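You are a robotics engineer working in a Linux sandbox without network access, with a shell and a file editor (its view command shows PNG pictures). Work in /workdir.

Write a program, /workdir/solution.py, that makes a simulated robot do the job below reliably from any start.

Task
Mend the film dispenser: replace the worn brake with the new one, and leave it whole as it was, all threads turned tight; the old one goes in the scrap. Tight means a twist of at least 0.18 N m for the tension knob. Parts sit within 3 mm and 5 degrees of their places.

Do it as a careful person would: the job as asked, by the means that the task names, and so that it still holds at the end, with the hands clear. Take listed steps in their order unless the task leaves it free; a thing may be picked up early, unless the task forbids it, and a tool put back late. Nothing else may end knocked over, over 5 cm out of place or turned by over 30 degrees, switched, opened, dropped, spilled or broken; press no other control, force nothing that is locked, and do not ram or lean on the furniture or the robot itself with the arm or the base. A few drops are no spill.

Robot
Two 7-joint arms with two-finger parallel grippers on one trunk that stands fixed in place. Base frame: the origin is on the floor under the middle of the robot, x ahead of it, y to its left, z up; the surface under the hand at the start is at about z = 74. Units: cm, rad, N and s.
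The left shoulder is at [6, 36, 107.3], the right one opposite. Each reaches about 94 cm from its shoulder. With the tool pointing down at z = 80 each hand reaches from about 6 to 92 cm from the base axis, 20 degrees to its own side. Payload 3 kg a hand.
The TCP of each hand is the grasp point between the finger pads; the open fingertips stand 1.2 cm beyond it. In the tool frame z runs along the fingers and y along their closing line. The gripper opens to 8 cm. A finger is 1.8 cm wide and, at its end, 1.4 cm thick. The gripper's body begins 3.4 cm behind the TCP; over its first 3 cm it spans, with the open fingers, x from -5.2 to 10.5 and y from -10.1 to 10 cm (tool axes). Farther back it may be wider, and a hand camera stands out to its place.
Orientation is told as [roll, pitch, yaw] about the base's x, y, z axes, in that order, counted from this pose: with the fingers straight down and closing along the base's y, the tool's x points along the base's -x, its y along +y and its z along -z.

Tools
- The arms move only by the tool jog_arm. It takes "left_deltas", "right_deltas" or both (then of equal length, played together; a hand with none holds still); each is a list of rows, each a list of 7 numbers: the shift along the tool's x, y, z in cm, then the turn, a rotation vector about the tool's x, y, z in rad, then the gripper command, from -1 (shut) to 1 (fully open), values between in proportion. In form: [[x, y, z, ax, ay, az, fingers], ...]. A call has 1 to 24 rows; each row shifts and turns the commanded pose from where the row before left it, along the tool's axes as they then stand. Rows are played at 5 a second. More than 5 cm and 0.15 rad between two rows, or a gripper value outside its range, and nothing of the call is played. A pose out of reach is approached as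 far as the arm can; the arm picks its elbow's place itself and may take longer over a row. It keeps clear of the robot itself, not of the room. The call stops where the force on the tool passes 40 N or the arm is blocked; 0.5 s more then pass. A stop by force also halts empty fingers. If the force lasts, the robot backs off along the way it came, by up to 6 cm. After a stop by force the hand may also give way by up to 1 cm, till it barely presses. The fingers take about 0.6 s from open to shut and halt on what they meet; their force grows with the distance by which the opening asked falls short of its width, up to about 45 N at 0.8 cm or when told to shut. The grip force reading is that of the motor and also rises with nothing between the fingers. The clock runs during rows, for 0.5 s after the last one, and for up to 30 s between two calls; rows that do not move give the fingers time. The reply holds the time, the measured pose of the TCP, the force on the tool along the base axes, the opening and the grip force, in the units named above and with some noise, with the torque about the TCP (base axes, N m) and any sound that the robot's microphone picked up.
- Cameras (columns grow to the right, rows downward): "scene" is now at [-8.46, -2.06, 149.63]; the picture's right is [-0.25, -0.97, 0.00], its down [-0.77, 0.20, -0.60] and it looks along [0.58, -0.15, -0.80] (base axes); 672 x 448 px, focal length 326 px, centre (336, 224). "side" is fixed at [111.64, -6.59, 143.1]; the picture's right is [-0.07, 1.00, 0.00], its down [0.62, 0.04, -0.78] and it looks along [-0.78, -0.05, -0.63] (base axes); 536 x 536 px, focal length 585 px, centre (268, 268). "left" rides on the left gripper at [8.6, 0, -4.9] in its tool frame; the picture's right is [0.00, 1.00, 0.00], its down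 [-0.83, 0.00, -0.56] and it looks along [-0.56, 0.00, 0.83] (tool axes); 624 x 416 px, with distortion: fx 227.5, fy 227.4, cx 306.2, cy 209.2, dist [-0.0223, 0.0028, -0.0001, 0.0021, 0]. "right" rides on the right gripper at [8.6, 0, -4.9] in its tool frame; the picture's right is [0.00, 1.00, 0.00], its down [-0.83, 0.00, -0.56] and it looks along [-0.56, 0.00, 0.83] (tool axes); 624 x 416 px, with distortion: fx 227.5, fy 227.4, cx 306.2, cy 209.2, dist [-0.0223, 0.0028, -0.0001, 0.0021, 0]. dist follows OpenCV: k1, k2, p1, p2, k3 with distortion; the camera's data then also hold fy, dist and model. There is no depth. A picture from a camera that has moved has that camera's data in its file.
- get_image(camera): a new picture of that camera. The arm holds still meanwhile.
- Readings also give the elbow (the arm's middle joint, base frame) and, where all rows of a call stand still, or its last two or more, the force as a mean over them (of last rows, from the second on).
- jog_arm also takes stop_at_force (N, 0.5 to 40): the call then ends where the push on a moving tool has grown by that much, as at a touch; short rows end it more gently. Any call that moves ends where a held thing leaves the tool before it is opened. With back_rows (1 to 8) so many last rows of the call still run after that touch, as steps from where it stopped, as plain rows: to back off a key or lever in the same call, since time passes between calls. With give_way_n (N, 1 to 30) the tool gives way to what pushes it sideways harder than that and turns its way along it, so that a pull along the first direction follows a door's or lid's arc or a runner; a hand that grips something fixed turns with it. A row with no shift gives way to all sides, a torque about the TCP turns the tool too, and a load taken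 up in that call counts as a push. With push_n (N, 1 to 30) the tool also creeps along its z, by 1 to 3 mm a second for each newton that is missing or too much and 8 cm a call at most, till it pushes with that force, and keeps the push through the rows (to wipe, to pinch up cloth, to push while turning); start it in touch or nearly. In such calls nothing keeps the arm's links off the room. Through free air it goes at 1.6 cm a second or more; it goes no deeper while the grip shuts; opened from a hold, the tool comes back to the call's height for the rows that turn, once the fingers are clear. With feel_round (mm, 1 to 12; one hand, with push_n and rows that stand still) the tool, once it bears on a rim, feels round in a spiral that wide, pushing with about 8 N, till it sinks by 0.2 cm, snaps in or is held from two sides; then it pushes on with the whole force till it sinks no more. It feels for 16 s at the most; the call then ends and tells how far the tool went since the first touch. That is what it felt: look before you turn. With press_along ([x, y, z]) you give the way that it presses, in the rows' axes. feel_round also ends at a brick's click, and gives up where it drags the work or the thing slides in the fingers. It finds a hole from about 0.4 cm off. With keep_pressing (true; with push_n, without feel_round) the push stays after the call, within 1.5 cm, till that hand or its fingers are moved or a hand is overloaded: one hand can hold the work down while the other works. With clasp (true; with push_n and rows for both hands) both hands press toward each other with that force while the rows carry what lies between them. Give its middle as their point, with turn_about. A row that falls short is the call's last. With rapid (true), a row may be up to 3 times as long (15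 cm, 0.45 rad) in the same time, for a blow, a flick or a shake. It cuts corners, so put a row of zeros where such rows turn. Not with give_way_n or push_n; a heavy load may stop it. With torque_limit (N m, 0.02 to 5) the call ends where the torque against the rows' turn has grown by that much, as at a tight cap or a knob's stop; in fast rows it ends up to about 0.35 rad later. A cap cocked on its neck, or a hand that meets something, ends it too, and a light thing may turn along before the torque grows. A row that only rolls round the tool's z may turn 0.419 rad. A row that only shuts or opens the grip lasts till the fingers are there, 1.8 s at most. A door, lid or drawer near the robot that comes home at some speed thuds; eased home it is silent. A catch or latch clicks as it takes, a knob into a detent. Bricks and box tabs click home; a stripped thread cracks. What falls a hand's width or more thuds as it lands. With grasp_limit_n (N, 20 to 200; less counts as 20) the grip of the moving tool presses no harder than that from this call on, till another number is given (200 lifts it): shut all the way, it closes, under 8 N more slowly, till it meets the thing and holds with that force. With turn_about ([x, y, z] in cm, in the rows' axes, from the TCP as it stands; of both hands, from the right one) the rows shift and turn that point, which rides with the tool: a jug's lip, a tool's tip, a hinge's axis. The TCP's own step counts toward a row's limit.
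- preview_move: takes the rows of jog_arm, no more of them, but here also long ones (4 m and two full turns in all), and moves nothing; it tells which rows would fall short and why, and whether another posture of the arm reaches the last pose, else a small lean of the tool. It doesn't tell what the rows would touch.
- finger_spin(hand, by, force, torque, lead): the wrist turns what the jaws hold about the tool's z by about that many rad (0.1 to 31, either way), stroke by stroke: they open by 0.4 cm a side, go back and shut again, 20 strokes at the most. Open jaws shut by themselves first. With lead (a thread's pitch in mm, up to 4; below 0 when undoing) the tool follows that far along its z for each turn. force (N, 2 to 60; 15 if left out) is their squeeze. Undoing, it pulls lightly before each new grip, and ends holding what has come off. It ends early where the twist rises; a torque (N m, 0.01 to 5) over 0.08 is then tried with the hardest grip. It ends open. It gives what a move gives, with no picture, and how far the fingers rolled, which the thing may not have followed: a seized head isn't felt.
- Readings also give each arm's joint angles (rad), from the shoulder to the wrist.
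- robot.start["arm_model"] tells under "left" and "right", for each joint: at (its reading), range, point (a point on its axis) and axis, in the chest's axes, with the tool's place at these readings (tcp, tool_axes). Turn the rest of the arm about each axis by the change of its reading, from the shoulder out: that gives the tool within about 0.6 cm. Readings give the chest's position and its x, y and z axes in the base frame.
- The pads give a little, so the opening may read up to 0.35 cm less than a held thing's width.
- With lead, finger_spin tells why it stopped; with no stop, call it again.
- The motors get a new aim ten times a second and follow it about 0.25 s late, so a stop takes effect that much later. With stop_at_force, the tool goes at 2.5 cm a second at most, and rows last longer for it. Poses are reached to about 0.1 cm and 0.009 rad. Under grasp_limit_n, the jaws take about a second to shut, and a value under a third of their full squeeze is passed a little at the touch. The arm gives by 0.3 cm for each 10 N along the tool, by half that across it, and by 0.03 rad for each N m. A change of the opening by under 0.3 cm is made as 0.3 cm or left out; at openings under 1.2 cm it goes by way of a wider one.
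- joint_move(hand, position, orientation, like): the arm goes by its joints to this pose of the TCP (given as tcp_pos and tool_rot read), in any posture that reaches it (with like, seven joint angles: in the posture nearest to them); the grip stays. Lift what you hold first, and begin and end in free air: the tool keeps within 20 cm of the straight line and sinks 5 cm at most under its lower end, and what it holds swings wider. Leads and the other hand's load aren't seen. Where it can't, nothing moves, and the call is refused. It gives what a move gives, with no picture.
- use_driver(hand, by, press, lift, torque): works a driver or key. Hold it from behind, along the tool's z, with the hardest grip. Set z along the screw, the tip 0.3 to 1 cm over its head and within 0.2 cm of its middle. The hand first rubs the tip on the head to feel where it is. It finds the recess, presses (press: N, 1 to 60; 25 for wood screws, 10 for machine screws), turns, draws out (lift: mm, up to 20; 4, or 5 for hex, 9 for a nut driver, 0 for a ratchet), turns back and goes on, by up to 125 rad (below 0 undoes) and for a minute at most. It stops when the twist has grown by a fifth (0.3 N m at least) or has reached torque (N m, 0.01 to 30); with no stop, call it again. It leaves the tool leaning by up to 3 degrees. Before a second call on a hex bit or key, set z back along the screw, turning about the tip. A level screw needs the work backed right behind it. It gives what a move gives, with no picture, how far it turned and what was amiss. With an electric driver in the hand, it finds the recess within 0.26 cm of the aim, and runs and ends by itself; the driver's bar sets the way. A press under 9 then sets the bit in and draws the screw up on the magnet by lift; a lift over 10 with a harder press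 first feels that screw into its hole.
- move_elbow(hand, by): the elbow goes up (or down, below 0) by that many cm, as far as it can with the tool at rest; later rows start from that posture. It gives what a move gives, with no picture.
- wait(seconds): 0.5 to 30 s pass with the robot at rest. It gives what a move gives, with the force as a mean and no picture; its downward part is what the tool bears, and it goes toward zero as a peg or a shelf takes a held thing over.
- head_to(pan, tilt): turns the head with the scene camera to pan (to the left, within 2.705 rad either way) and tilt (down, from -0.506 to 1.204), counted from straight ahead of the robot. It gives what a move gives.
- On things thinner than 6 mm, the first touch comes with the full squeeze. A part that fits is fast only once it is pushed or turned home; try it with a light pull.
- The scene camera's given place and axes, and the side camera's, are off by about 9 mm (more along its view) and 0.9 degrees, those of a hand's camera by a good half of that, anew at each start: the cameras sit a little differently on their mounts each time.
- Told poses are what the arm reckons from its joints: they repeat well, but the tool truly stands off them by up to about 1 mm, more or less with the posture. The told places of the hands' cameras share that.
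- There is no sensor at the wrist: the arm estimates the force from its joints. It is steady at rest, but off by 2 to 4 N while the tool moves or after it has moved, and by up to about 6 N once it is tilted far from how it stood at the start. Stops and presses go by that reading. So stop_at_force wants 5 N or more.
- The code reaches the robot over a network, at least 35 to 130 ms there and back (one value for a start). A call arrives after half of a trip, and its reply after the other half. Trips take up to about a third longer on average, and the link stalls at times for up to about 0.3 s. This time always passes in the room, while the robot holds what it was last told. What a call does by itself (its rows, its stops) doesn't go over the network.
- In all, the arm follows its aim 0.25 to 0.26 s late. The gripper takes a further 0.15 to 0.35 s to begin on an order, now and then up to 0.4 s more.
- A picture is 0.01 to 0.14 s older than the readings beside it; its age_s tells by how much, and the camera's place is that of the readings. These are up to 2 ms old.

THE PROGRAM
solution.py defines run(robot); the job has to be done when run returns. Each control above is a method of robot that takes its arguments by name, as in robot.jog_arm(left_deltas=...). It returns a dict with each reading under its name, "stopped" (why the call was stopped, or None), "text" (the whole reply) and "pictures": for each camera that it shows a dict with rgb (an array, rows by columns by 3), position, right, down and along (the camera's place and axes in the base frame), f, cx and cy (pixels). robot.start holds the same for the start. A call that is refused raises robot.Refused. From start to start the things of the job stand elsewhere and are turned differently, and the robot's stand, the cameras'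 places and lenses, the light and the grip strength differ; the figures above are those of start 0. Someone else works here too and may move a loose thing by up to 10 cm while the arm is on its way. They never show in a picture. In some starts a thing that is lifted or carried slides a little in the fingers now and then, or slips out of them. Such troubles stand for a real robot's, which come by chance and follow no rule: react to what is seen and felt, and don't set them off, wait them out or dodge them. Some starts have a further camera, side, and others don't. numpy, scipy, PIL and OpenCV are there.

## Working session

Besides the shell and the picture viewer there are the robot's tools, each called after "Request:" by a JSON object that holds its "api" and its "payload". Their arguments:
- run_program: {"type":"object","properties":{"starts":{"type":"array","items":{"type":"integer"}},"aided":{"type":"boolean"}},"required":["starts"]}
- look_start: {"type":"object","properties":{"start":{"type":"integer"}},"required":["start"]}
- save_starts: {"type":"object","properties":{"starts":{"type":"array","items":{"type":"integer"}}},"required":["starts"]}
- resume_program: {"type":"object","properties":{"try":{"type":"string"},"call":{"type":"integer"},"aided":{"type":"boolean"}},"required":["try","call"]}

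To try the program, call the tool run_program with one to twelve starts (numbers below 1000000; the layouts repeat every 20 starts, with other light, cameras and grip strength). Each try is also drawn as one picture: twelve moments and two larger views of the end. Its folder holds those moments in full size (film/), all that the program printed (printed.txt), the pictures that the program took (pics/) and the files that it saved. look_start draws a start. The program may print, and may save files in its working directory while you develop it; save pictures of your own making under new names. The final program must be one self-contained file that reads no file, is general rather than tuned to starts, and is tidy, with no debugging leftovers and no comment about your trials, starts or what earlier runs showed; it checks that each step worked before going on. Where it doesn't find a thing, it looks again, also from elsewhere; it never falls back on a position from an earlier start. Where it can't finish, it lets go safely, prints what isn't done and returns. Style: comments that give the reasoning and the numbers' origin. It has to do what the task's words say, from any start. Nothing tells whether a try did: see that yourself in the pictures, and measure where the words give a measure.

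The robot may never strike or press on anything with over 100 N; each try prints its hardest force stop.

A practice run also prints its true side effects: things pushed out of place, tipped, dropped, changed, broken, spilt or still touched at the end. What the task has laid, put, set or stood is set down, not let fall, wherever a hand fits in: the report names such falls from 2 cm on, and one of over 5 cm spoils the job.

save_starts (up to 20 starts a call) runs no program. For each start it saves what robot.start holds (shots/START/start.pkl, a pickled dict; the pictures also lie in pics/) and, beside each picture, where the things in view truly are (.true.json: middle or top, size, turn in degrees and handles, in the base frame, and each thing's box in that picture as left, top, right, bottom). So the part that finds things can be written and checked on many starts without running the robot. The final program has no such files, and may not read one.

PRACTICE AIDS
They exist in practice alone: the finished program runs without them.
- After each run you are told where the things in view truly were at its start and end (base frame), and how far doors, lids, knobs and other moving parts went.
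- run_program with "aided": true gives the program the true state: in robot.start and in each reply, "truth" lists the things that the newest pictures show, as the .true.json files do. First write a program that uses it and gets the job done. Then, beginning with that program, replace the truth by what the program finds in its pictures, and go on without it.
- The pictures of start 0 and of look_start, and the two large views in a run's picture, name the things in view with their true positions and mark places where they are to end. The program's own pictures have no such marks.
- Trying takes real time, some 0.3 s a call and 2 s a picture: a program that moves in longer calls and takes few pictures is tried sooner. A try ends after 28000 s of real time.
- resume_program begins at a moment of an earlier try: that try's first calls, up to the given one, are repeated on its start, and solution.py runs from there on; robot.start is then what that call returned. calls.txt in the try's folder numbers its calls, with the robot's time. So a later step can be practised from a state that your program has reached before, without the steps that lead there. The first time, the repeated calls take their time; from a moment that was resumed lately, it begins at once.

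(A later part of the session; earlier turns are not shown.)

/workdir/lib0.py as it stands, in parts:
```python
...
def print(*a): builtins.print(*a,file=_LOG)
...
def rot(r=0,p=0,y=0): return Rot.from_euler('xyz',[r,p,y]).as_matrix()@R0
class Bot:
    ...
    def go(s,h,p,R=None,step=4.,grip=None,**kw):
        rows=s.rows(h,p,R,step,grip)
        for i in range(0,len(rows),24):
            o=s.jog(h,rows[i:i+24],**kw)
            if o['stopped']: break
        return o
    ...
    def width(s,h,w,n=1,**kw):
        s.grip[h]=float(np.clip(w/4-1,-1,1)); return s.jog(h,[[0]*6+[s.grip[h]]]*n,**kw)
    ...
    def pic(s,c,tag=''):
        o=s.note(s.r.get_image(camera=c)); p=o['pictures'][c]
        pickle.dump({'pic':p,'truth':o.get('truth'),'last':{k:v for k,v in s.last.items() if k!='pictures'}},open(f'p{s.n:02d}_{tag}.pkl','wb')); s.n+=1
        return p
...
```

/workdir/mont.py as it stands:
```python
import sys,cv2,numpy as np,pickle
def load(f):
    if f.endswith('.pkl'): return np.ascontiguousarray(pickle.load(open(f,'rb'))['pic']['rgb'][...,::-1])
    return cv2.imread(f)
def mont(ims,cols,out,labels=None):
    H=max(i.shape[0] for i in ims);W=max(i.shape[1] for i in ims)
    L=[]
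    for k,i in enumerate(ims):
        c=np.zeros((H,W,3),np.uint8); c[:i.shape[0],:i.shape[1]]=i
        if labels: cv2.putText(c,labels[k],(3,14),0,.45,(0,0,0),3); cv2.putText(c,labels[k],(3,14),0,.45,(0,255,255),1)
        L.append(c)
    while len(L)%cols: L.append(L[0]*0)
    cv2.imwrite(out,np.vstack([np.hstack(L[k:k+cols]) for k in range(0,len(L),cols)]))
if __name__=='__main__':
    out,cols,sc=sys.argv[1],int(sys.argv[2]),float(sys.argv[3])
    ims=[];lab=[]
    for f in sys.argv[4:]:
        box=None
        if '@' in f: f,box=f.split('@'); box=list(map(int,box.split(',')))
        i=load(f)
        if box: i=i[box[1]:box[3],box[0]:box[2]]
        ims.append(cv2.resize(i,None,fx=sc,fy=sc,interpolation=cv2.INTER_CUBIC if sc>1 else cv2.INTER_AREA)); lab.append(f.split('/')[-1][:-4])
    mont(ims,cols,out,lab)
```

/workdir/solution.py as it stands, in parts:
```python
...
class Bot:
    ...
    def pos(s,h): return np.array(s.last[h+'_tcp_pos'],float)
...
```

```bash
cd /workdir; R=$(ls -d runs/* | tail -1); echo $R; cut -c1-200 $R/log.txt | sed 's/jog right //; s/ None//'
```

```text
runs/005_start0
jog left 1.6 [45.06, 30.0, 111.97] [-0.004, -0.002, 0.0] F [-0.8, 0.5, 0.1] T [-0.08, -0.01, 0.02] w 8.0 0.1
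3.9 [44.16, -11.43, 94.05] [0.0, 0.0, -1.052] F [2.5, 0.3, 1.1] T [0.21, 0.13, -0.1] w 8.0 0.0
5.0 [44.22, -11.53, 89.73] [0.0, 0.0, -1.044] F [2.0, -0.4, 0.9] T [0.08, 0.32, 0.04] w 6.4 0.0
[0.077, 0.035, 0.489, 2.552, -0.031, 0.559, 1.634]
7.5 [44.17, -11.56, 89.74] [0.001, 0.0, -1.042] F [-1.1, 0.1, 0.9] T [0.09, 0.25, 0.06] w 4.4 44.9
10.0 [44.18, -11.6, 89.84] [0.004, -0.002, -3.129] F [-3.0, -2.3, 1.5] T [-0.1, 0.02, 0.03] w 4.4 45.3
[0.021, 0.033, 0.545, 2.552, -0.035, 0.565, -2.559] 21.545732975006104
14.8 [44.21, -11.57, 89.9] [-0.005, 0.002, -1.039] F [1.6, 0.0, 1.2] T [-0.02, 0.13, 0.1] w 6.0 0.0
16.5 [44.17, -11.6, 89.88] [-0.004, 0.0, -1.042] F [0.2, -3.0, 1.3] T [0.12, 0.01, 0.06] w 4.4 45.1
19.0 [44.19, -11.6, 89.99] [-0.002, 0.001, -3.138] F [0.4, -1.4, 3.0] T [-0.18, 0.11, 0.09] w 4.4 45.3
[0.082, 0.026, 0.483, 2.553, -0.023, 0.564, -2.56] 38.63713049888611
22.0 [44.16, -11.55, 90.03] [0.003, 0.002, -1.052] F [1.0, 1.6, 0.2] T [-0.11, 0.25, 0.19] w 6.0 0.0
23.6 [44.15, -11.56, 90.02] [0.003, 0.002, -1.044] F [-2.2, 2.5, 0.7] T [-0.16, 0.19, 0.24] w 4.4 45.1
26.2 [44.23, -11.59, 90.13] [0.004, 0.002, -3.133] F [1.8, -2.8, -0.2] T [0.08, 0.23, 0.03] w 4.4 45.0
[0.136, 0.024, 0.431, 2.55, -0.026, 0.572, -2.562] 51.57055592536926
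29.8 [44.2, -11.53, 90.1] [-0.002, -0.002, -1.054] F [0.4, 1.5, 1.9] T [0.04, 0.03, 0.11] w 6.0 0.0
31.6 [44.16, -11.56, 90.08] [0.0, -0.002, -1.044] F [0.2, 1.4, 1.9] T [-0.08, 0.02, 0.14] w 4.4 44.7
34.1 [44.23, -11.6, 90.19] [0.002, -0.002, -3.136] F [0.5, -2.3, 0.8] T [0.07, 0.17, -0.05] w 4.4 45.6
[0.169, 0.023, 0.396, 2.55, -0.016, 0.574, -2.567] 65.85986471176147
37.1 [44.24, -11.53, 90.15] [-0.004, -0.001, -1.054] F [0.8, 0.7, 1.1] T [0.0, -0.01, 0.12] w 6.0 0.1
38.8 [44.16, -11.58, 90.15] [-0.003, -0.001, -1.045] F [-2.7, -1.0, 2.5] T [-0.14, -0.11, 0.19] w 4.4 44.6
41.3 [44.22, -11.61, 90.26] [0.0, -0.002, 3.14] F [-0.2, -3.4, 0.0] T [0.03, 0.17, 0.02] w 4.4 44.6
[0.194, 0.019, 0.372, 2.55, -0.012, 0.574, -2.564] 79.00073909759521
44.5 [44.25, -11.51, 90.33] [-0.003, 0.002, -1.049] F [2.4, 1.4, 0.1] T [-0.12, 0.2, 0.04] w 6.0 0.0
46.3 [44.18, -11.58, 90.31] [0.0, 0.0, -1.047] F [1.2, -1.9, 0.6] T [-0.16, 0.18, 0.13] w 4.4 45.2
48.9 [44.19, -11.59, 90.41] [0.002, 0.0, -3.138] F [-0.1, -1.6, 0.6] T [0.04, 0.23, -0.05] w 4.4 45.0
[0.216, 0.014, 0.351, 2.55, -0.012, 0.578, -2.567] 92.64745354652405
52.0 [44.22, -11.57, 90.42] [-0.002, -0.004, -1.048] F [1.3, 1.7, 1.1] T [-0.19, 0.13, 0.13] w 6.0 0.0
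53.5 [44.16, -11.6, 90.4] [-0.002, -0.004, -1.045] F [0.1, -1.5, 1.4] T [-0.11, 0.05, 0.04] w 4.4 45.2
56.1 [44.18, -11.59, 90.5] [0.002, -0.004, -3.138] F [0.7, -2.4, 1.7] T [0.05, 0.1, 0.02] w 4.4 45.0
[0.232, 0.012, 0.335, 2.548, -0.005, 0.585, -2.573] 106.58170914649963
57.3 [44.18, -11.59, 90.5] [0.0, -0.004, -3.138] F [2.3, -1.4, -3.2] T [0.08, 0.08, 0.01] w 4.4 44.8
   TRUE tension knob ([44.2, -11.6, 89.9], 152.0, 0, [88.7, 91.1])
   TRUE film dispenser stand ([44.2, -11.6, 81.7], -88.0, 0, [74.0, 89.3])
58.1 [44.18, -11.59, 90.5] [0.0, -0.004, -3.138] F [0.6, -2.4, 1.7] T [0.06, 0.1, 0.01] w 4.4 45.0
61.2 [44.23, -11.57, 90.49] [-0.002, -0.001, -1.054] F [2.7, 0.1, 0.6] T [0.15, 0.41, -0.04] w 6.0 0.2
62.9 [44.14, -11.55, 90.43] [-0.002, 0.0, -1.046] F [0.1, 1.4, 0.3] T [-0.01, 0.3, -0.11] w 4.4 45.0
65.5 [44.22, -11.58, 90.51] [0.0, -0.002, -3.14] F [1.0, -0.1, 0.5] T [-0.1, 0.13, -0.17] w 4.4 45.0
[0.241, 0.012, 0.326, 2.548, -0.007, 0.583, -2.571] 125.86161804199219
66.6 [44.22, -11.58, 90.51] [0.0, -0.002, -3.14] F [2.1, -0.3, -5.1] T [-0.09, 0.1, -0.15] w 4.4 45.2
   TRUE tension knob ([44.2, -11.6, 90.0], 32.0, 0, [88.8, 91.2])
   TRUE film dispenser stand ([44.2, -11.6, 81.7], -88.0, 0, [74.0, 89.3])
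67.4 [44.22, -11.58, 90.51] [0.0, -0.002, -3.14] F [0.6, -1.3, 0.5] T [-0.1, 0.14, -0.15] w 4.4 45.3
70.7 [44.24, -11.57, 90.62] [0.003, -0.002, -1.046] F [2.0, 1.4, 1.0] T [-0.15, 0.25, 0.07] w 6.0 0.1
72.3 [44.19, -11.59, 90.6] [-0.001, -0.004, -1.045] F [0.8, -1.9, 1.6] T [-0.13, 0.28, 0.03] w 4.4 44.9
74.9 [44.18, -11.54, 90.69] [0.002, -0.003, -3.136] F [1.8, -2.9, 2.8] T [-0.03, 0.36, 0.18] w 4.4 44.6
[0.255, 0.007, 0.314, 2.548, -0.003, 0.59, -2.574] 145.56006693840027
76.1 [44.21, -11.54, 90.9] [0.0, -0.002, -3.14] F [2.9, 0.3, -0.1] T [-0.13, 0.38, 0.15] w 4.4 45.0
   TRUE tension knob ([44.2, -11.5, 90.3], -88.0, 0, [89.1, 91.5])
   TRUE film dispenser stand ([44.2, -11.6, 81.7], -88.0, 0, [74.0, 89.3])
77.9 [44.19, -11.57, 93.91] [0.0, -0.002, -3.14] F [1.6, 1.5, -0.1] T [-0.14, 0.35, -0.02] w 4.4 45.3
   TRUE tension knob ([44.2, -11.6, 93.3], -88.0, 0, [92.1, 94.5])
   TRUE film dispenser stand ([44.2, -11.6, 81.7], -88.0, 0, [74.0, 89.3])
84.1 [51.93, -16.19, 93.88] [0.0, -0.003, -1.375] F [0.6, 0.7, -0.8] T [0.05, -0.04, 0.1] w 4.4 45.1
   TRUE tension knob ([51.9, -16.2, 93.3], 13.0, 0, [92.1, 94.5])
84.9 [51.83, -16.14, 93.84] [0.0, -0.004, -1.367] F [0.3, 0.7, -1.0] T [0.05, 0.0, 0.17] w 4.4 44.9
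85.9 [51.77, -16.03, 93.7] [0.0, -0.004, -1.367] F [0.8, 1.2, -0.8] T [-0.03, 0.01, 0.13] w 4.4 44.8
86.8 [51.66, -16.03, 93.47] [0.002, -0.011, -1.361] F [1.2, 1.3, -0.3] T [-0.07, 0.14, 0.06] w 4.4 44.9
87.8 [51.59, -15.88, 93.36] [0.003, -0.011, -1.361] F [1.8, 0.7, -0.6] T [0.03, 0.06, 0.17] w 4.4 45.1
88.8 [51.43, -15.85, 93.14] [0.003, -0.01, -1.353] F [2.0, 0.7, -0.2] T [0.09, 0.2, 0.15] w 4.4 45.0
89.7 [51.22, -15.81, 93.0] [0.007, -0.023, -1.353] F [1.9, 0.2, 0.1] T [-0.05, 0.25, 0.19] w 4.4 44.8
   TRUE tension knob ([51.2, -15.8, 92.4], 15.0, 1, [91.1, 93.7])
90.9 [51.22, -15.8, 93.0] [0.007, -0.023, -1.353] F [1.9, 0.3, 0.5] T [-0.05, 0.25, 0.19] w 8.0 0.0
     ['heard: thud']
91.7 [51.12, -15.75, 92.92] [0.007, -0.023, -1.353] F [2.0, 0.1, 0.4] T [-0.09, 0.19, 0.07] w 8.0 0.0
   TRUE tension knob ([53.7, -18.2, 75.2], 135.0, 180, [74.0, 76.4])
92.5 [51.16, -15.69, 92.9] [0.007, -0.023, -1.344] F [1.7, 0.3, 0.6] T [-0.08, 0.05, -0.01] w 8.0 0.1
93.3 [50.98, -15.63, 92.97] [0.007, -0.023, -1.344] F [2.0, 0.2, 0.2] T [-0.19, 0.13, -0.05] w 8.0 0.1
94.1 [50.9, -15.5, 92.95] [0.007, -0.023, -1.344] F [2.2, -0.3, 0.2] T [-0.12, 0.14, -0.04] w 8.0 0.0
95.7 [50.9, -15.5, 92.95] [0.007, -0.023, -1.34] F [2.2, -0.1, 0.8] T [-0.15, 0.2, 0.06] w 0.0 35.5
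96.4 [50.75, -15.46, 92.96] [0.007, -0.023, -1.332] F [1.9, 0.8, 1.1] T [-0.21, 0.28, 0.04] w 0.0 34.9
   TRUE top hub ([44.2, -11.6, 86.4], -88.0, 0, [84.8, 88.0])
   TRUE narrow film roll ([44.3, -11.5, 81.8], -88.0, 0, [76.8, 86.8])
   TRUE film dispenser stand ([44.2, -11.6, 81.7], -88.0, 0, [74.0, 89.3])
97.2 [50.76, -15.46, 92.97] [0.007, -0.023, -1.332] F [2.0, 0.7, 1.2] T [-0.2, 0.28, 0.03] w 0.0 35.1
   TRUE top hub ([44.2, -11.6, 86.4], -88.0, 0, [84.8, 88.0])
98.0 [50.66, -15.44, 92.94] [0.007, -0.023, -1.332] F [1.8, 0.6, 1.2] T [-0.11, 0.13, 0.1] w 0.0 34.5
99.0 [50.52, -15.43, 92.79] [0.01, -0.035, -1.334] F [2.2, 0.9, 2.1] T [-0.01, 0.06, 0.03] w 0.0 34.8
100.0 [50.41, -15.38, 92.68] [0.01, -0.035, -1.334] F [2.3, 1.0, 2.1] T [-0.06, 0.09, 0.04] w 0.0 34.8
100.9 [50.24, -15.45, 92.53] [0.01, -0.035, -1.324] F [2.2, 1.0, 2.2] T [0.03, 0.07, 0.16] w 0.0 34.8
106.3 [47.89, -15.49, 91.04] [0.007, -0.063, -1.281] F [0.7, 0.4, 1.4] T [0.03, 0.03, 0.03] w 0.0 35.0
110.0 [46.12, -15.54, 90.05] [0.009, -0.078, -1.248] F [1.3, 1.0, 1.0] T [-0.03, 0.04, 0.1] w 0.0 34.5
   TRUE top hub ([44.2, -11.6, 86.4], -88.0, 0, [84.8, 88.0])
111.7 [46.15, -15.49, 90.05] [0.009, -0.087, -1.25] F [1.3, 0.1, 0.4] T [-0.01, 0.11, 0.13] w 8.0 0.1
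112.4 [46.15, -15.49, 90.05] [0.009, -0.087, -1.25] F [1.2, 0.2, 0.4] T [-0.01, 0.1, 0.12] w 8.0 0.0
   TRUE top hub ([44.2, -11.6, 86.4], -88.0, 0, [84.8, 88.0])
113.2 [46.14, -15.49, 90.05] [0.009, -0.087, -1.25] F [1.2, 0.3, 0.4] T [-0.02, 0.09, 0.12] w 8.0 0.0
114.0 [46.06, -15.37, 90.05] [0.009, -0.087, -1.241] F [1.5, 0.5, 0.4] T [-0.05, 0.11, 0.08] w 8.0 0.0
114.8 [45.99, -15.35, 90.04] [0.009, -0.087, -1.241] F [1.8, 0.1, 0.3] T [-0.04, 0.15, -0.05] w 8.0 0.0
116.2 [45.99, -15.35, 90.04] [0.009, -0.087, -1.241] F [1.9, 0.2, 0.4] T [-0.04, 0.15, -0.05] w 0.0 31.4
116.9 [45.89, -15.2, 90.16] [0.009, -0.087, -1.241] F [1.2, 0.1, -0.2] T [-0.01, 0.11, -0.17] w 0.0 31.3
   TRUE worn brake ([44.2, -11.6, 77.2], -88.0, 0, [75.6, 78.8])
   TRUE narrow film roll ([44.3, -11.5, 81.8], -88.0, 0, [76.8, 86.8])
   TRUE film dispenser stand ([44.2, -11.6, 81.7], -88.0, 0, [74.0, 89.3])
117.7 [45.8, -15.19, 90.23] [0.009, -0.087, -1.232] F [1.1, 1.4, 0.0] T [0.02, 0.2, -0.23] w 0.0 31.8
   TRUE narrow film roll ([44.3, -11.5, 81.8], -88.0, 0, [76.8, 86.8])
118.6 [45.68, -15.29, 90.24] [0.009, -0.087, -1.232] F [1.5, 1.4, 0.4] T [-0.02, 0.24, -0.13] w 0.0 31.9
123.7 [43.13, -15.16, 89.32] [0.01, -0.128, -1.174] F [1.7, 1.9, 1.3] T [-0.16, 0.18, -0.1] w 0.0 32.4
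124.7 [42.95, -15.12, 89.33] [0.01, -0.128, -1.174] F [2.3, 1.9, 1.2] T [-0.05, 0.18, -0.07] w 0.0 32.0
125.6 [42.63, -15.13, 89.3] [0.009, -0.135, -1.166] F [1.8, 0.8, 4.2] T [0.11, 0.15, -0.11] w 0.0 31.8
126.7 [42.34, -15.04, 89.29] [0.009, -0.133, -1.157] F [0.5, 0.5, 4.2] T [-0.01, 0.18, 0.21] w 0.0 31.4 stopped in row 2 (right hand): the force on the tool changed by as much as was asked; 
     ["stopped in row 2 (right hand): the force on the tool changed by as much as was asked; the commanded pose now lies on the row's line, as far along as the tool got"]
   TRUE narrow film roll ([44.2, -11.5, 81.8], -89.0, 0, [76.8, 86.8])
128.5 [42.3, -14.99, 89.3] [0.007, -0.133, -1.157] F [1.2, 0.6, 0.5] T [-0.06, 0.18, 0.14] w 8.0 0.0
129.3 [42.3, -14.99, 89.31] [0.009, -0.133, -1.157] F [1.2, 0.5, 0.5] T [-0.05, 0.18, 0.14] w 8.0 0.1
   TRUE narrow film roll ([44.2, -11.5, 81.8], -89.0, 0, [76.8, 86.8])
130.1 [42.4, -15.16, 89.31] [0.009, -0.133, -1.157] F [0.7, 0.4, 0.2] T [-0.17, -0.04, 0.15] w 8.0 0.1
130.9 [42.51, -15.18, 89.31] [0.007, -0.133, -1.157] F [0.7, 0.8, 0.2] T [-0.23, 0.04, 0.13] w 8.0 0.1
131.7 [42.48, -15.24, 89.27] [0.011, -0.133, -1.157] F [0.8, 1.9, 2.1] T [-0.17, -0.05, 0.17] w 8.0 0.3
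132.5 [42.48, -15.24, 89.27] [0.011, -0.133, -1.157] F [0.8, 1.8, 2.2] T [-0.16, -0.06, 0.17] w 8.0 0.2
133.3 [42.56, -15.27, 89.26] [0.011, -0.133, -1.156] F [0.2, 1.9, 3.4] T [-0.19, -0.1, 0.14] w 8.0 0.0
230.97837042808533
```

```bash
cd /workdir; grep -n " 77.9 s\| 78.0 s" runs/005_start0/calls.txt; cat > body.py <<'EOF'
def run(robot):
    b=Bot(robot); h='right'
    b.go('left',[50,30,112])
    b.go(h,[50,-12,102],rot(0,0,0))
    b.go('left',[47,12,111],rot(0,-.98,-np.pi/2)); b.pic('left','handside')
    b.go('left',[47,12,118],rot(0,-.98,-np.pi/2)); b.pic('left','handside2')
    b.go('left',[47,12,108],rot(0,-.98,-np.pi/2)); b.width(h,0); b.pic('left','handside3')
    b.width(h,4)
    b.go(h,[50,-12,102],rot(0,0,-np.pi/2)); b.pic('left','handfront')
    b.go(h,[50,-12,102],rot(0,0,0))
    b.go(h,[50,-12,102],rot(0,0,np.pi/2)); b.pic('left','handback')
    o=robot.preview_move(right_deltas=[[0,0,0,0,0,-6,1],[0,100,0,0,0,0,1]]); print(o)
    o=robot.preview_move(right_deltas=[[0,0,1,0,0,0,1]]); print(o)
EOF
cat lib0.py body.py > solution.py
```

```text
38:38 77.9 s jog_arm
39:39 77.9 s get_image
```

Request:
{"api": "run_program", "payload": {"starts": [0]}}

```text
start 0: the program ran to its end; ended at 21 s after 17 calls; force stops 0; side effects: none; picture: runs/006_start0/film.png
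truly, at the start (base frame, cm): film dispenser stand middle [44.2, -11.5, 81.7], turned -90.0 degrees; new brake middle [33.1, -25.8, 75.6], turned -121.0 degrees; narrow film roll middle [44.2, -11.5, 81.8], turned -90.0 degrees; top hub middle [44.2, -11.5, 86.4], turned -90.0 degrees; tension knob middle [44.2, -11.5, 89.2], turned -90.0 degrees; worn brake middle [44.2, -11.5, 77.2], turned -90.0 degrees; scrap top [48.0, 2.8, 74.4], turned 90.0 degrees; hook pack middle [54.5, -41.5, 75.0], turned -92.0 degrees; caster wheel middle [53.4, 17.5, 81.7], turned to 0.0 degrees (shut 0.0, open 360.0); screw tin middle [44.5, -41.5, 75.0], turned -100.0 degrees; caster wheel middle [45.4, 17.5, 81.7], turned to -0.0 degrees (shut 0.0, open 360.0); pin pack middle [51.5, -49.2, 75.0], turned -84.0 degrees; caster wheel middle [53.4, 24.5, 81.7], turned to 0.0 degrees (shut 0.0, open 360.0); caster wheel middle [45.4, 24.5, 81.7], turned to -0.0 degrees (shut 0.0, open 360.0); brake caster middle [53.2, 17.5, 78.4], turned 0.0 degrees; plain caster middle [44.2, 17.5, 78.4], turned 0.0 degrees
truly, at the end (base frame, cm): film dispenser stand middle [44.2, -11.5, 81.7], turned -90.0 degrees; new brake middle [33.1, -25.8, 75.6], turned -121.0 degrees; narrow film roll middle [44.2, -11.5, 81.8], turned -90.0 degrees; top hub middle [44.2, -11.5, 86.4], turned -90.0 degrees; tension knob middle [44.2, -11.5, 89.2], turned -90.0 degrees; worn brake middle [44.2, -11.5, 77.2], turned -90.0 degrees; scrap top [48.0, 2.8, 74.4], turned 90.0 degrees; caster wheel middle [45.4, 17.5, 81.7], turned to -0.0 degrees (shut 0.0, open 360.0); caster wheel middle [53.4, 17.5, 81.7], turned to 0.0 degrees (shut 0.0, open 360.0); caster wheel middle [45.4, 24.5, 81.7], turned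 to -0.0 degrees (shut 0.0, open 360.0); caster wheel middle [53.4, 24.5, 81.7], turned to 0.0 degrees (shut 0.0, open 360.0); plain caster middle [44.2, 17.5, 78.4], turned 0.0 degrees; brake caster middle [53.2, 17.5, 78.4], turned 0.0 degrees; scrap tray middle [48.0, 2.8, 75.4], turned -90.0 degrees; plain caster middle [44.2, 24.5, 78.4], turned 0.0 degrees; brake caster middle [53.2, 24.5, 78.4], turned 0.0 degrees
truly, parts that move: caster wheel turns from 0 (shut) to 360 (open) degrees: 0 at the start, 0 to 0 on the way, 0 at the end; caster wheel turns from 0 (shut) to 360 (open) degrees: -0 at the start, -0 to -0 on the way, -0 at the end; caster wheel turns from 0 (shut) to 360 (open) degrees: 0 at the start, 0 to 0 on the way, 0 at the end; caster wheel turns from 0 (shut) to 360 (open) degrees: -0 at the start, -0 to -0 on the way, -0 at the end
```

```bash
cd /workdir; R=$(ls -d runs/* | tail -1); echo $R; tail -2 $R/log.txt | cut -c1-1200; cat > t.py <<'EOF'
import pickle,glob,sys,cv2,numpy as np
from mont import mont
from scipy.spatial.transform import Rotation as Rot
R0=np.diag([-1.,1,-1])
ims=[]
for f in sorted(glob.glob(sys.argv[1]+'/p*.pkl')):
    if 'side2' in f: continue
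    d=pickle.load(open(f,'rb')); p=d['pic']; L=d['last']
    R=Rot.from_euler('xyz',L['right_tool_rot']).as_matrix()@R0; t=np.array(L['right_tcp_pos'])
    s=22; a,z=np.meshgrid(np.arange(-13*s,13*s)/s,np.arange(-19*s,3*s)/s)
    P=np.stack([a,0*a,z],-1) if 'side' in f else np.stack([0*a,a,z],-1)
    C=(P@R.T+t-p['position'])@np.array([p['right'],p['down'],p['along']]).T
    u=C[...,0]/C[...,2]*p['f']+p['cx']; v=C[...,1]/C[...,2]*p['f']+p['cy']
    im=cv2.remap(p['rgb'][...,::-1],u.astype('f4'),v.astype('f4'),cv2.INTER_CUBIC)
    for k in range(-12,13,2):
        cv2.putText(im,str(k),((k+13)*s-6,im.shape[0]-4),0,.4,(0,0,255))
        for j in range(-18,3,2): cv2.circle(im,((k+13)*s,(j+19)*s),1,(0,0,255),-1)
    for j in range(-18,3,2): cv2.putText(im,str(j),(0,(j+19)*s),0,.4,(0,0,255))
    ims.append(im)
mont(ims,2,'v/a.png')
EOF
python3 t.py $R
```

```text
runs/006_start0
{'stopped': None, 'text': 'right hand would fall short: row 1, 2 (row 1: joint 2, 7 at its end (1 is at the shoulder); short by 0.1 cm and 2.548 rad; another posture of the arm reaches the last pose)', 'right hand would fall short': 'row 1, 2 (row 1: joint 2, 7 at its end (1 is at the shoulder); short by 0.1 cm and 2.548 rad; another posture of the arm reaches the last pose)', 'pictures': {}}
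{'stopped': None, 'text': 'every row is in reach', 'every row is in reach': '', 'pictures': {}}
```

View /workdir/v/a.png

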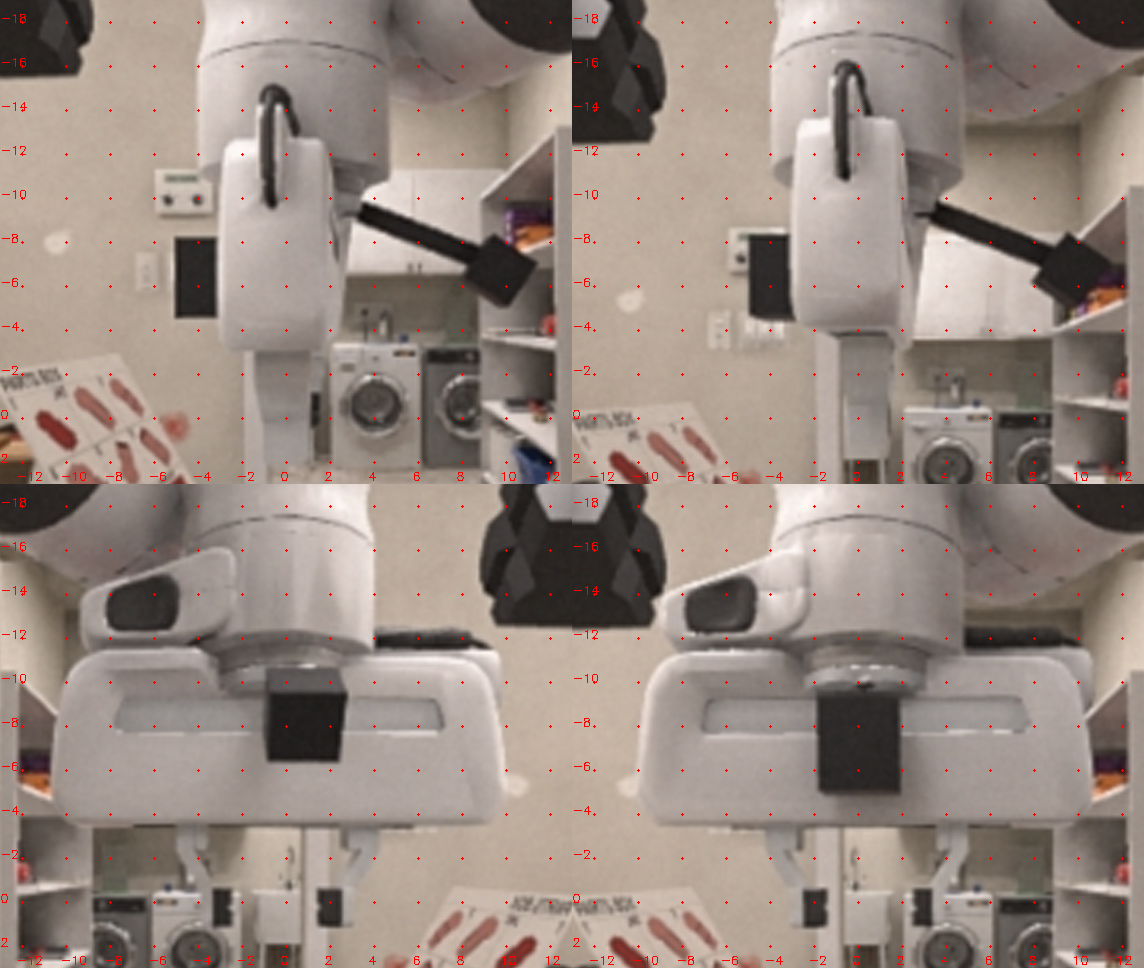

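```bash
cd /workdir; cat > lib1.py <<'EOF'
import numpy as np, cv2, pickle, builtins, time
from scipy.spatial.transform import Rotation as Rot
_LOG=open('log.txt','w',buffering=1)
def log(*a): builtins.print(*a,file=_LOG)
R0=np.diag([-1.,1.,-1.])
K,HB,RL,WB,NB,ST='tension knob','top hub','narrow film roll','worn brake','new brake','film dispenser stand'
def rot(a): return Rot.from_euler('xyz',a).as_matrix()@R0
class Bot:
    def __init__(s,robot,h='right'):
        s.r=robot; s.h=h; s.last={}; s.truth={}; s.n=0; s.calls=0; s.note(robot.start); s.watch=[]
        s.grip=-1. if s.last[h+'_grasp_force']>5 else s.w/4-1
        q=s.last[h+'_joint angles']; s.a=np.array([0,0,q[0]+q[2]-q[6]]); s.sync()
    def note(s,o):
        s.last={**s.last,**o}; h=s.h
        for t in (o.get('truth') or []): s.truth[t['name']]=t
        s.pos=np.array(s.last[h+'_tcp_pos'],float); s.w=s.last[h+'_gripper_width']; s.F=np.array(s.last[h+'_force'])
        return o
    def sync(s):
        s.p=s.pos.copy(); a=np.array(s.last[s.h+'_tool_rot'],float)
        a[2]+=2*np.pi*np.round((s.a[2]-a[2])/2/np.pi); s.a=a
    def rows(s,way,step=4.5,ang=.14):
        p,a=s.p,s.a; out=[]
        for p1,a1 in way:
            n=int(max(1,np.ceil(np.linalg.norm(p1-p)/step),np.ceil(np.linalg.norm(a1-a)/ang)))
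            for i in range(n):
                Ra,Rb=rot(a+(a1-a)*i/n),rot(a+(a1-a)*(i+1)/n)
                out.append([*map(float,Ra.T@(p1-p)/n),*map(float,Rot.from_matrix(Ra.T@Rb).as_rotvec()),s.grip])
            p,a=p1,a1
        return out
    def go(s,p=None,yaw=None,pitch=None,step=4.5,w=None,dz=0,ang=.14,hold=0,**kw):
        p=(s.p if p is None else np.array(p,float))+[0,0,dz]
        a=np.array([0,s.a[1] if pitch is None else pitch,s.a[2] if yaw is None else yaw])
        if w is not None: s.grip=w/4-1
        if ang>.15: kw['rapid']=True
        rows=s.rows([(p,a)],step,ang)+[[0]*6+[s.grip]]*hold
        for i in range(0,len(rows),24):
            o=s.jog(rows[i:i+24],**kw)
            if o['stopped']: s.p=s.pos.copy(); s.a=a; return o
        s.p,s.a=p,a
        if np.linalg.norm(s.pos-p)>1: raise RuntimeError('short')
        return o
    def jog(s,rows,**kw): return s.call('jog_arm',**{s.h+'_deltas':rows},**kw)
    def call(s,name,**kw):
        o=s.note(getattr(s.r,name)(**kw)); h=s.h; s.calls+=1
        f=lambda v:' '.join(map(str,v))
        ex=[l for l in o['text'].split('\n') if not l.startswith(('left','right_','right j','clock','chest','head'))]
        tr=[f"{n.split()[-1]} {f(t['centre'])} y{t['yaw']:.0f} t{t['tilt']}" for n in s.watch for t in [s.truth[n]]]
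        log(s.calls,name[:3],o['clock'],f(o[h+'_tcp_pos']),'|',f(o[h+'_tool_rot']),'F',f(o[h+'_force']),'Tz',o[h+'_wrist_torque'][2],'w',s.w,*ex,*tr)
        return o
    def width(s,w,**kw):
        s.grip=float(np.clip(w/4-1,-1,1)); return s.jog([[0]*6+[s.grip]],**kw)
    def pic(s,tag='',c=None):
        c=c or s.h; o=s.note(s.r.get_image(camera=c)); p=o['pictures'][c]; s.calls+=1
        pickle.dump({'pic':p,'truth':o.get('truth'),'last':{k:v for k,v in s.last.items() if k!='pictures'}},open(f'p{s.n:02d}_{tag}.pkl','wb')); s.n+=1
        return p
    def xy(s,n): return np.array(s.truth[n].get('centre',s.truth[n].get('top'))[:2])
EOF
cat > body.py <<'EOF'
def run(robot):
    b=Bot(robot); D=np.array([44.2,-11.55])
    def park(xy,z,zt):
        b.go([*xy,zt],0,0,ang=.35); b.pic('carry')
        b.go([*xy,z+1]); b.go([*xy,z-.5],step=.2,stop_at_force=6); b.pic('down')
        b.width(8); b.go([*xy,z+6]); b.pic('parked'); b.go([*xy,95])
    b.watch=[K]
    park([58,-20],75.8,94)
    b.watch=[HB]
    b.go([*D,94]); b.pic('hubtop')
    b.go([*D,88.15],step=2); b.width(0); b.go([*D,94.5],step=1); b.pic('hubup')
    park([58,-30],77.35,94.5)
    b.watch=[RL]
    b.go([*D,94]); b.pic('rolltop')
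    b.go([*D,86.3],step=1,stop_at_force=8); b.width(0); b.go([*D,100],step=2); b.pic('rollup')
    park([60,-10],83.5,100)
    b.watch=[]
    b.go([*D,94]); b.pic('wornA')
    b.go([D[0]-8,D[1],94]); b.pic('wornB')
    b.go([52,-27,90])
    for deg,z in((-40,77.6),(-54,80.2)):
        b.go([52,-27,z+3],0,np.radians(deg),ang=.3); b.go([52,-27,z]); b.go(dz=-2,step=.1,stop_at_force=5);  b.go(dz=4)
    b.go([46,-27,95],0,0,ang=.3)
    b.go([42,-28,90],0,np.radians(56),ang=.3)
    for deg,z in((56,76.8),(72,78.5)):
        b.go([42,-28,z+3],0,np.radians(deg),ang=.3); b.go([42,-28,z]); b.go(dz=-2,step=.1,stop_at_force=5);  b.go(dz=4)
    b.go([42,-28,100]); b.go(None,0,0,ang=.3)
    b.go([*D,100],np.pi,0,ang=.35); b.pic('wornC')
    th=np.radians(64)
    b.go([D[0]-.6,D[1],94],np.pi,th,ang=.3); b.pic('wornD'); log(b.last['right_joint angles'])
    b.watch=[WB,ST]
    b.go([D[0]-.6,D[1],82]); b.pic('wornE')
    b.go([D[0]-.6,D[1],78.5],step=.3,stop_at_force=6); b.pic('wornF'); b.pic('side','side'); log(b.last['right_joint angles'])
EOF
cat lib1.py body.py > solution.py
```

```text
(no output)
```

Request:
{"api": "resume_program", "payload": {"try": "005_start0", "call": 39, "aided": true}}

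```text
start 0: the program ran to its end; ended at 171 s after 73 calls; force stops 0; side effects: none; picture: runs/007_start0/film.png
truly, at the start (base frame, cm): film dispenser stand middle [44.2, -11.5, 81.7], turned -90.0 degrees; new brake middle [33.1, -25.8, 75.6], turned -121.0 degrees; narrow film roll middle [44.2, -11.5, 81.8], turned -90.0 degrees; top hub middle [44.2, -11.5, 86.4], turned -90.0 degrees; tension knob middle [44.2, -11.5, 89.2], turned -90.0 degrees; worn brake middle [44.2, -11.5, 77.2], turned -90.0 degrees; scrap top [48.0, 2.8, 74.4], turned 90.0 degrees; hook pack middle [54.5, -41.5, 75.0], turned -92.0 degrees; caster wheel middle [53.4, 17.5, 81.7], turned to 0.0 degrees (shut 0.0, open 360.0); screw tin middle [44.5, -41.5, 75.0], turned -100.0 degrees; caster wheel middle [45.4, 17.5, 81.7], turned to -0.0 degrees (shut 0.0, open 360.0); pin pack middle [51.5, -49.2, 75.0], turned -84.0 degrees; caster wheel middle [53.4, 24.5, 81.7], turned to 0.0 degrees (shut 0.0, open 360.0); caster wheel middle [45.4, 24.5, 81.7], turned to -0.0 degrees (shut 0.0, open 360.0); brake caster middle [53.2, 17.5, 78.4], turned 0.0 degrees; plain caster middle [44.2, 17.5, 78.4], turned 0.0 degrees
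truly, at the end (base frame, cm): film dispenser stand middle [44.2, -11.6, 81.7], turned -88.0 degrees; new brake middle [33.1, -25.8, 75.6], turned -121.0 degrees; narrow film roll middle [60.1, -10.0, 79.0], turned -88.0 degrees; top hub middle [58.2, -30.0, 75.6], turned -88.0 degrees; tension knob middle [58.1, -19.9, 75.2], turned 92.0 degrees; worn brake middle [44.2, -11.6, 77.2], turned -88.0 degrees; scrap top [48.0, 2.8, 74.4], turned 90.0 degrees; scrap tray middle [48.0, 2.8, 75.4], turned -90.0 degrees; plain caster middle [44.2, 17.5, 78.4], turned 0.0 degrees; caster wheel middle [45.4, 17.5, 81.7], turned to -0.0 degrees (shut 0.0, open 360.0); screw tin middle [44.5, -41.5, 75.0], turned -100.0 degrees; brake caster middle [53.2, 17.5, 78.4], turned 0.0 degrees; caster wheel middle [45.4, 24.5, 81.7], turned to -0.0 degrees (shut 0.0, open 360.0); caster wheel middle [53.4, 17.5, 81.7], turned to 0.0 degrees (shut 0.0, open 360.0); caster wheel middle [53.4, 24.5, 81.7], turned to 0.0 degrees (shut 0.0, open 360.0); doorstop middle [34.0, -41.5, 75.1], turned 175.0 degrees
truly, parts that move: caster wheel turns from 0 (shut) to 360 (open) degrees: 0 at the start, 0 to 0 on the way, 0 at the end; caster wheel turns from 0 (shut) to 360 (open) degrees: -0 at the start, -0 to -0 on the way, -0 at the end; caster wheel turns from 0 (shut) to 360 (open) degrees: 0 at the start, 0 to 0 on the way, 0 at the end; caster wheel turns from 0 (shut) to 360 (open) degrees: -0 at the start, -0 to -0 on the way, -0 at the end; red parts box inner wall turns from 90 (shut) to 0 (open) degrees: -0 at the start, -0 to -0 on the way, -0 at the end
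```

```bash
cd /workdir; R=$(ls -d runs/* | tail -1); echo $R; cut -c1-170 $R/log.txt
```

```text
runs/007_start0
1 jog 80.3 58.01 -19.95 93.94 | 0.004 -0.002 0.009 F 1.6 2.1 0.0 Tz 0.01 w 4.4 knob 58.0 -20.0 93.3 y93 t0
3 jog 81.7 58.08 -19.88 76.85 | 0.004 -0.004 0.002 F 2.4 -0.2 -0.7 Tz -0.08 w 4.4 knob 58.1 -19.9 76.2 y92 t0
4 jog 84.0 58.07 -19.87 75.82 | 0.004 -0.002 0.002 F 2.1 -0.2 -1.4 Tz 0.09 w 4.4 stopped in row 8 (right hand): the force on the tool changed by as much as was asked; the
6 jog 85.2 58.07 -19.93 75.81 | 0.004 -0.002 0.002 F 2.1 -0.2 -1.5 Tz 0.08 w 8.0 knob 58.1 -19.9 75.2 y92 t0
7 jog 86.1 57.94 -20.06 81.78 | 0.004 -0.002 0.002 F 1.4 -1.4 0.3 Tz -0.01 w 8.0 knob 58.1 -19.9 75.2 y92 t0
9 jog 87.4 57.92 -20.07 94.93 | 0.004 -0.004 0.002 F 1.5 0.2 -0.5 Tz 0.13 w 8.0 knob 58.1 -19.9 75.2 y92 t0
10 jog 88.7 44.12 -11.65 93.97 | 0.002 -0.006 0.0 F 0.0 0.8 0.2 Tz -0.12 w 8.0 hub 44.2 -11.6 86.4 y-88 t0
12 jog 90.0 44.1 -11.58 88.11 | 0.002 -0.002 0.002 F 0.3 1.8 1.7 Tz 0.11 w 8.0 hub 44.2 -11.6 86.4 y-88 t0
13 jog 91.7 44.1 -11.58 88.1 | 0.004 -0.002 0.002 F 0.6 2.0 1.5 Tz 0.11 w 5.28 hub 44.2 -11.6 86.4 y-88 t0
14 jog 93.6 44.13 -11.62 94.47 | 0.004 -0.002 0.002 F 2.6 0.1 -1.3 Tz 0.06 w 5.28 hub 44.2 -11.6 92.8 y-88 t0
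16 jog 95.4 58.02 -30.07 94.5 | 0.004 -0.002 0.002 F 1.4 -0.6 0.7 Tz 0.06 w 5.28 hub 58.1 -30.0 92.8 y-88 t0
18 jog 96.9 58.06 -30.0 78.36 | 0.004 -0.004 0.002 F 0.9 -0.6 1.8 Tz 0.03 w 5.28 hub 58.2 -30.0 76.7 y-88 t0
19 jog 99.1 58.07 -29.98 77.3 | 0.004 -0.002 0.002 F 0.2 0.5 1.7 Tz 0.13 w 5.28 stopped in row 8 (right hand): the force on the tool changed by as much as was asked; the 
21 jog 100.3 58.06 -29.98 77.3 | 0.004 -0.002 0.002 F 0.4 0.5 1.4 Tz 0.13 w 8.0 hub 58.2 -30.0 75.6 y-88 t0
22 jog 101.3 57.89 -30.02 83.36 | 0.004 -0.002 0.002 F 3.0 0.2 -0.2 Tz 0.04 w 8.0 hub 58.2 -30.0 75.6 y-88 t0
24 jog 102.5 57.87 -30.07 94.95 | 0.004 -0.002 0.002 F 2.1 0.4 -0.2 Tz 0.0 w 8.0 hub 58.2 -30.0 75.6 y-88 t0
25 jog 104.2 44.02 -11.65 93.94 | 0.0 -0.003 0.0 F 1.0 0.9 -0.2 Tz 0.04 w 8.0 roll 44.3 -11.5 81.8 y-88 t0
27 jog 107.9 44.09 -11.62 86.26 | 0.002 -0.002 0.002 F 2.3 1.4 0.4 Tz 0.1 w 8.0 roll 44.3 -11.5 81.8 y-88 t0
28 jog 109.6 44.09 -11.63 86.26 | 0.002 -0.002 0.002 F 2.3 1.5 0.0 Tz 0.1 w 5.76 roll 44.3 -11.6 81.8 y-88 t0
29 jog 111.5 43.99 -11.68 100.05 | 0.002 -0.002 0.002 F 2.8 1.1 -0.9 Tz 0.06 w 5.76 roll 44.2 -11.7 95.6 y-88 t0
31 jog 113.1 59.89 -10.04 99.97 | 0.002 -0.002 0.002 F 3.5 2.4 -2.1 Tz 0.09 w 5.76 roll 60.1 -10.0 95.5 y-88 t0
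33 jog 114.5 59.89 -10.07 84.54 | 0.003 -0.004 0.002 F 2.0 1.2 -1.0 Tz -0.04 w 5.76 roll 60.1 -10.1 80.1 y-88 t0
34 jog 116.9 59.94 -10.02 83.46 | 0.002 -0.002 0.002 F 0.9 1.8 -0.7 Tz 0.08 w 5.76 stopped in row 8 (right hand): the force on the tool changed by as much as was asked; t
36 jog 117.9 59.94 -10.02 83.46 | 0.002 -0.002 0.002 F 1.1 2.0 -0.5 Tz 0.09 w 7.96 roll 60.1 -10.0 79.0 y-88 t0
37 jog 118.8 59.9 -10.02 89.51 | 0.002 -0.004 0.002 F 1.7 1.5 0.0 Tz 0.01 w 7.96 roll 60.1 -10.0 79.0 y-88 t0
39 jog 119.8 59.95 -10.04 94.97 | 0.002 -0.002 0.002 F 2.3 2.5 -0.5 Tz 0.07 w 7.96 roll 60.1 -10.0 79.0 y-88 t0
40 jog 121.2 44.09 -11.66 93.94 | 0.002 -0.005 0.0 F 1.7 1.3 0.9 Tz 0.05 w 7.96
42 jog 122.2 36.16 -11.69 93.91 | 0.002 -0.005 0.002 F 2.1 0.8 0.1 Tz 0.06 w 7.96
44 jog 124.6 51.96 -26.99 90.03 | 0.002 -0.002 0.002 F 3.3 -0.3 1.1 Tz -0.02 w 7.96
45 jog 129.5 51.94 -27.06 80.54 | -0.002 -0.702 0.005 F 1.6 3.7 1.7 Tz 0.01 w 7.96
46 jog 130.4 52.0 -27.11 77.53 | -0.002 -0.702 0.005 F 0.6 4.3 0.6 Tz -0.12 w 7.96
47 jog 133.9 52.02 -27.09 76.36 | -0.002 -0.696 0.004 F 1.4 4.3 2.4 Tz -0.09 w 7.96 stopped in row 15 (right hand): the force on the tool changed by as much as was asked;
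48 jog 134.6 52.0 -27.07 80.35 | -0.002 -0.695 0.005 F 1.8 4.4 0.0 Tz -0.2 w 7.96
49 jog 135.9 52.06 -27.05 83.26 | 0.003 -0.94 -0.002 F -0.2 5.2 0.9 Tz -0.23 w 7.96
50 jog 136.7 52.04 -26.96 80.25 | 0.003 -0.942 -0.003 F -0.7 4.5 1.8 Tz -0.19 w 7.96
51 jog 140.5 52.08 -26.87 78.93 | -0.007 -0.932 0.0 F 0.4 3.5 0.8 Tz -0.06 w 7.96 right hand out of reach, approached as far as the arm can: row 16 (row 16: joint 2, 5 at
52 jog 141.2 52.12 -26.87 82.94 | -0.007 -0.93 0.002 F 1.2 5.3 0.4 Tz -0.22 w 7.96
53 jog 143.4 46.35 -26.65 95.76 | -0.007 0.012 -0.001 F 3.3 0.3 0.2 Tz 0.06 w 7.96
54 jog 145.5 42.22 -27.76 90.85 | -0.005 0.988 -0.007 F 2.3 -4.1 -0.9 Tz -0.51 w 7.96
55 jog 146.7 42.12 -27.78 80.62 | -0.005 0.989 -0.007 F 2.0 -5.6 1.2 Tz -0.56 w 7.96
56 jog 147.4 42.08 -27.77 77.58 | -0.005 0.989 -0.007 F 2.7 -3.9 2.9 Tz -0.52 w 7.96
57 jog 152.1 41.99 -27.8 75.86 | -0.005 0.986 -0.007 F 3.3 -4.7 2.7 Tz -0.69 w 7.96 stopped in row 20 (right hand): the force on the tool changed by as much as was asked;
58 jog 152.8 42.0 -27.77 79.9 | -0.005 0.984 -0.007 F 1.4 -5.1 0.7 Tz -0.65 w 7.96
59 jog 154.4 42.06 -27.86 81.46 | -0.01 1.269 -0.014 F 2.8 -7.6 1.4 Tz -1.04 w 7.96
60 jog 155.9 42.0 -27.99 78.54 | -0.01 1.269 -0.014 F 2.5 -7.7 1.1 Tz -0.87 w 7.96
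61 jog 158.8 42.11 -27.96 77.62 | -0.009 1.267 -0.012 F 2.7 -7.6 3.2 Tz -0.96 w 7.96 stopped in row 12 (right hand): the force on the tool changed by as much as was asked
62 jog 159.6 42.1 -28.02 81.63 | -0.009 1.265 -0.014 F 3.5 -6.8 2.8 Tz -0.7 w 7.96
63 jog 161.2 42.24 -27.97 99.97 | -0.011 1.265 -0.014 F 3.5 -6.9 1.7 Tz -0.75 w 7.96
64 jog 162.7 42.25 -27.96 99.96 | 0.0 0.009 -0.007 F 1.5 1.2 1.3 Tz -0.04 w 7.96
65 jog 165.2 44.47 -11.51 99.9 | 0.0 -0.01 -3.14 F 1.1 -0.3 0.9 Tz 0.01 w 7.96
67 jog 167.0 43.89 -11.52 93.89 | 0.01 1.107 -3.137 F 1.8 3.0 -0.5 Tz 0.07 w 7.96
[2.204, 0.805, -1.133, 2.857, 0.705, -0.567, -2.468]
69 jog 168.2 43.69 -11.59 81.82 | 0.009 1.108 -3.14 F 2.0 3.2 2.1 Tz -0.08 w 7.96 brake 44.2 -11.6 77.2 y-88 t0 stand 44.2 -11.6 81.7 y-88 t0
71 jog 171.2 43.72 -11.61 78.38 | 0.012 1.105 -3.135 F 0.3 4.7 1.3 Tz -0.22 w 7.96 brake 44.2 -11.6 77.2 y-88 t0 stand 44.2 -11.6 81.7 y-88 t0
[2.18, 1.471, -0.922, 2.723, 0.236, -0.567, -1.485]
```

```bash
cd /workdir; R=runs/007_start0; grep "^51 " $R/log.txt | cut -c80-500; ls $R/*.pkl | xargs -n1 basename | tr '\n' ' '; B=@130,0,490,416; python3 mont.py v/a.png 4 1 $R/p00*$B $R/p02*$B $R/p03*$B $R/p04*$B $R/p07*$B $R/p08*$B $R/p09*$B $R/p13*$B $R/p16*$B $R/p17*$B $R/p18*$B $R/p19*@90,0,450,416
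```

```text
96 right hand out of reach, approached as far as the arm can: row 16 (row 16: joint 2, 5 at its end (1 is at the shoulder); short by 0.3 cm and 0.017 rad)
p00_carry.pkl p01_down.pkl p02_parked.pkl p03_hubtop.pkl p04_hubup.pkl p05_carry.pkl p06_down.pkl p07_parked.pkl p08_rolltop.pkl p09_rollup.pkl p10_carry.pkl p11_down.pkl p12_parked.pkl p13_wornA.pkl p14_wornB.pkl p15_wornC.pkl p16_wornD.pkl p17_wornE.pkl p18_wornF.pkl p19_side.pkl [ WARN:0@0.007] global loadsave.cpp:275 findDecoder imread_('runs/007_start0/p00*'): can't open/read file: check file path/integrity
Traceback (most recent call last):
  File "/workdir/mont.py", line 21, in <module>
    if box: i=i[box[1]:box[3],box[0]:box[2]]
              ~^^^^^^^^^^^^^^^^^^^^^^^^^^^^^
TypeError: 'NoneType' object is not subscriptable
```

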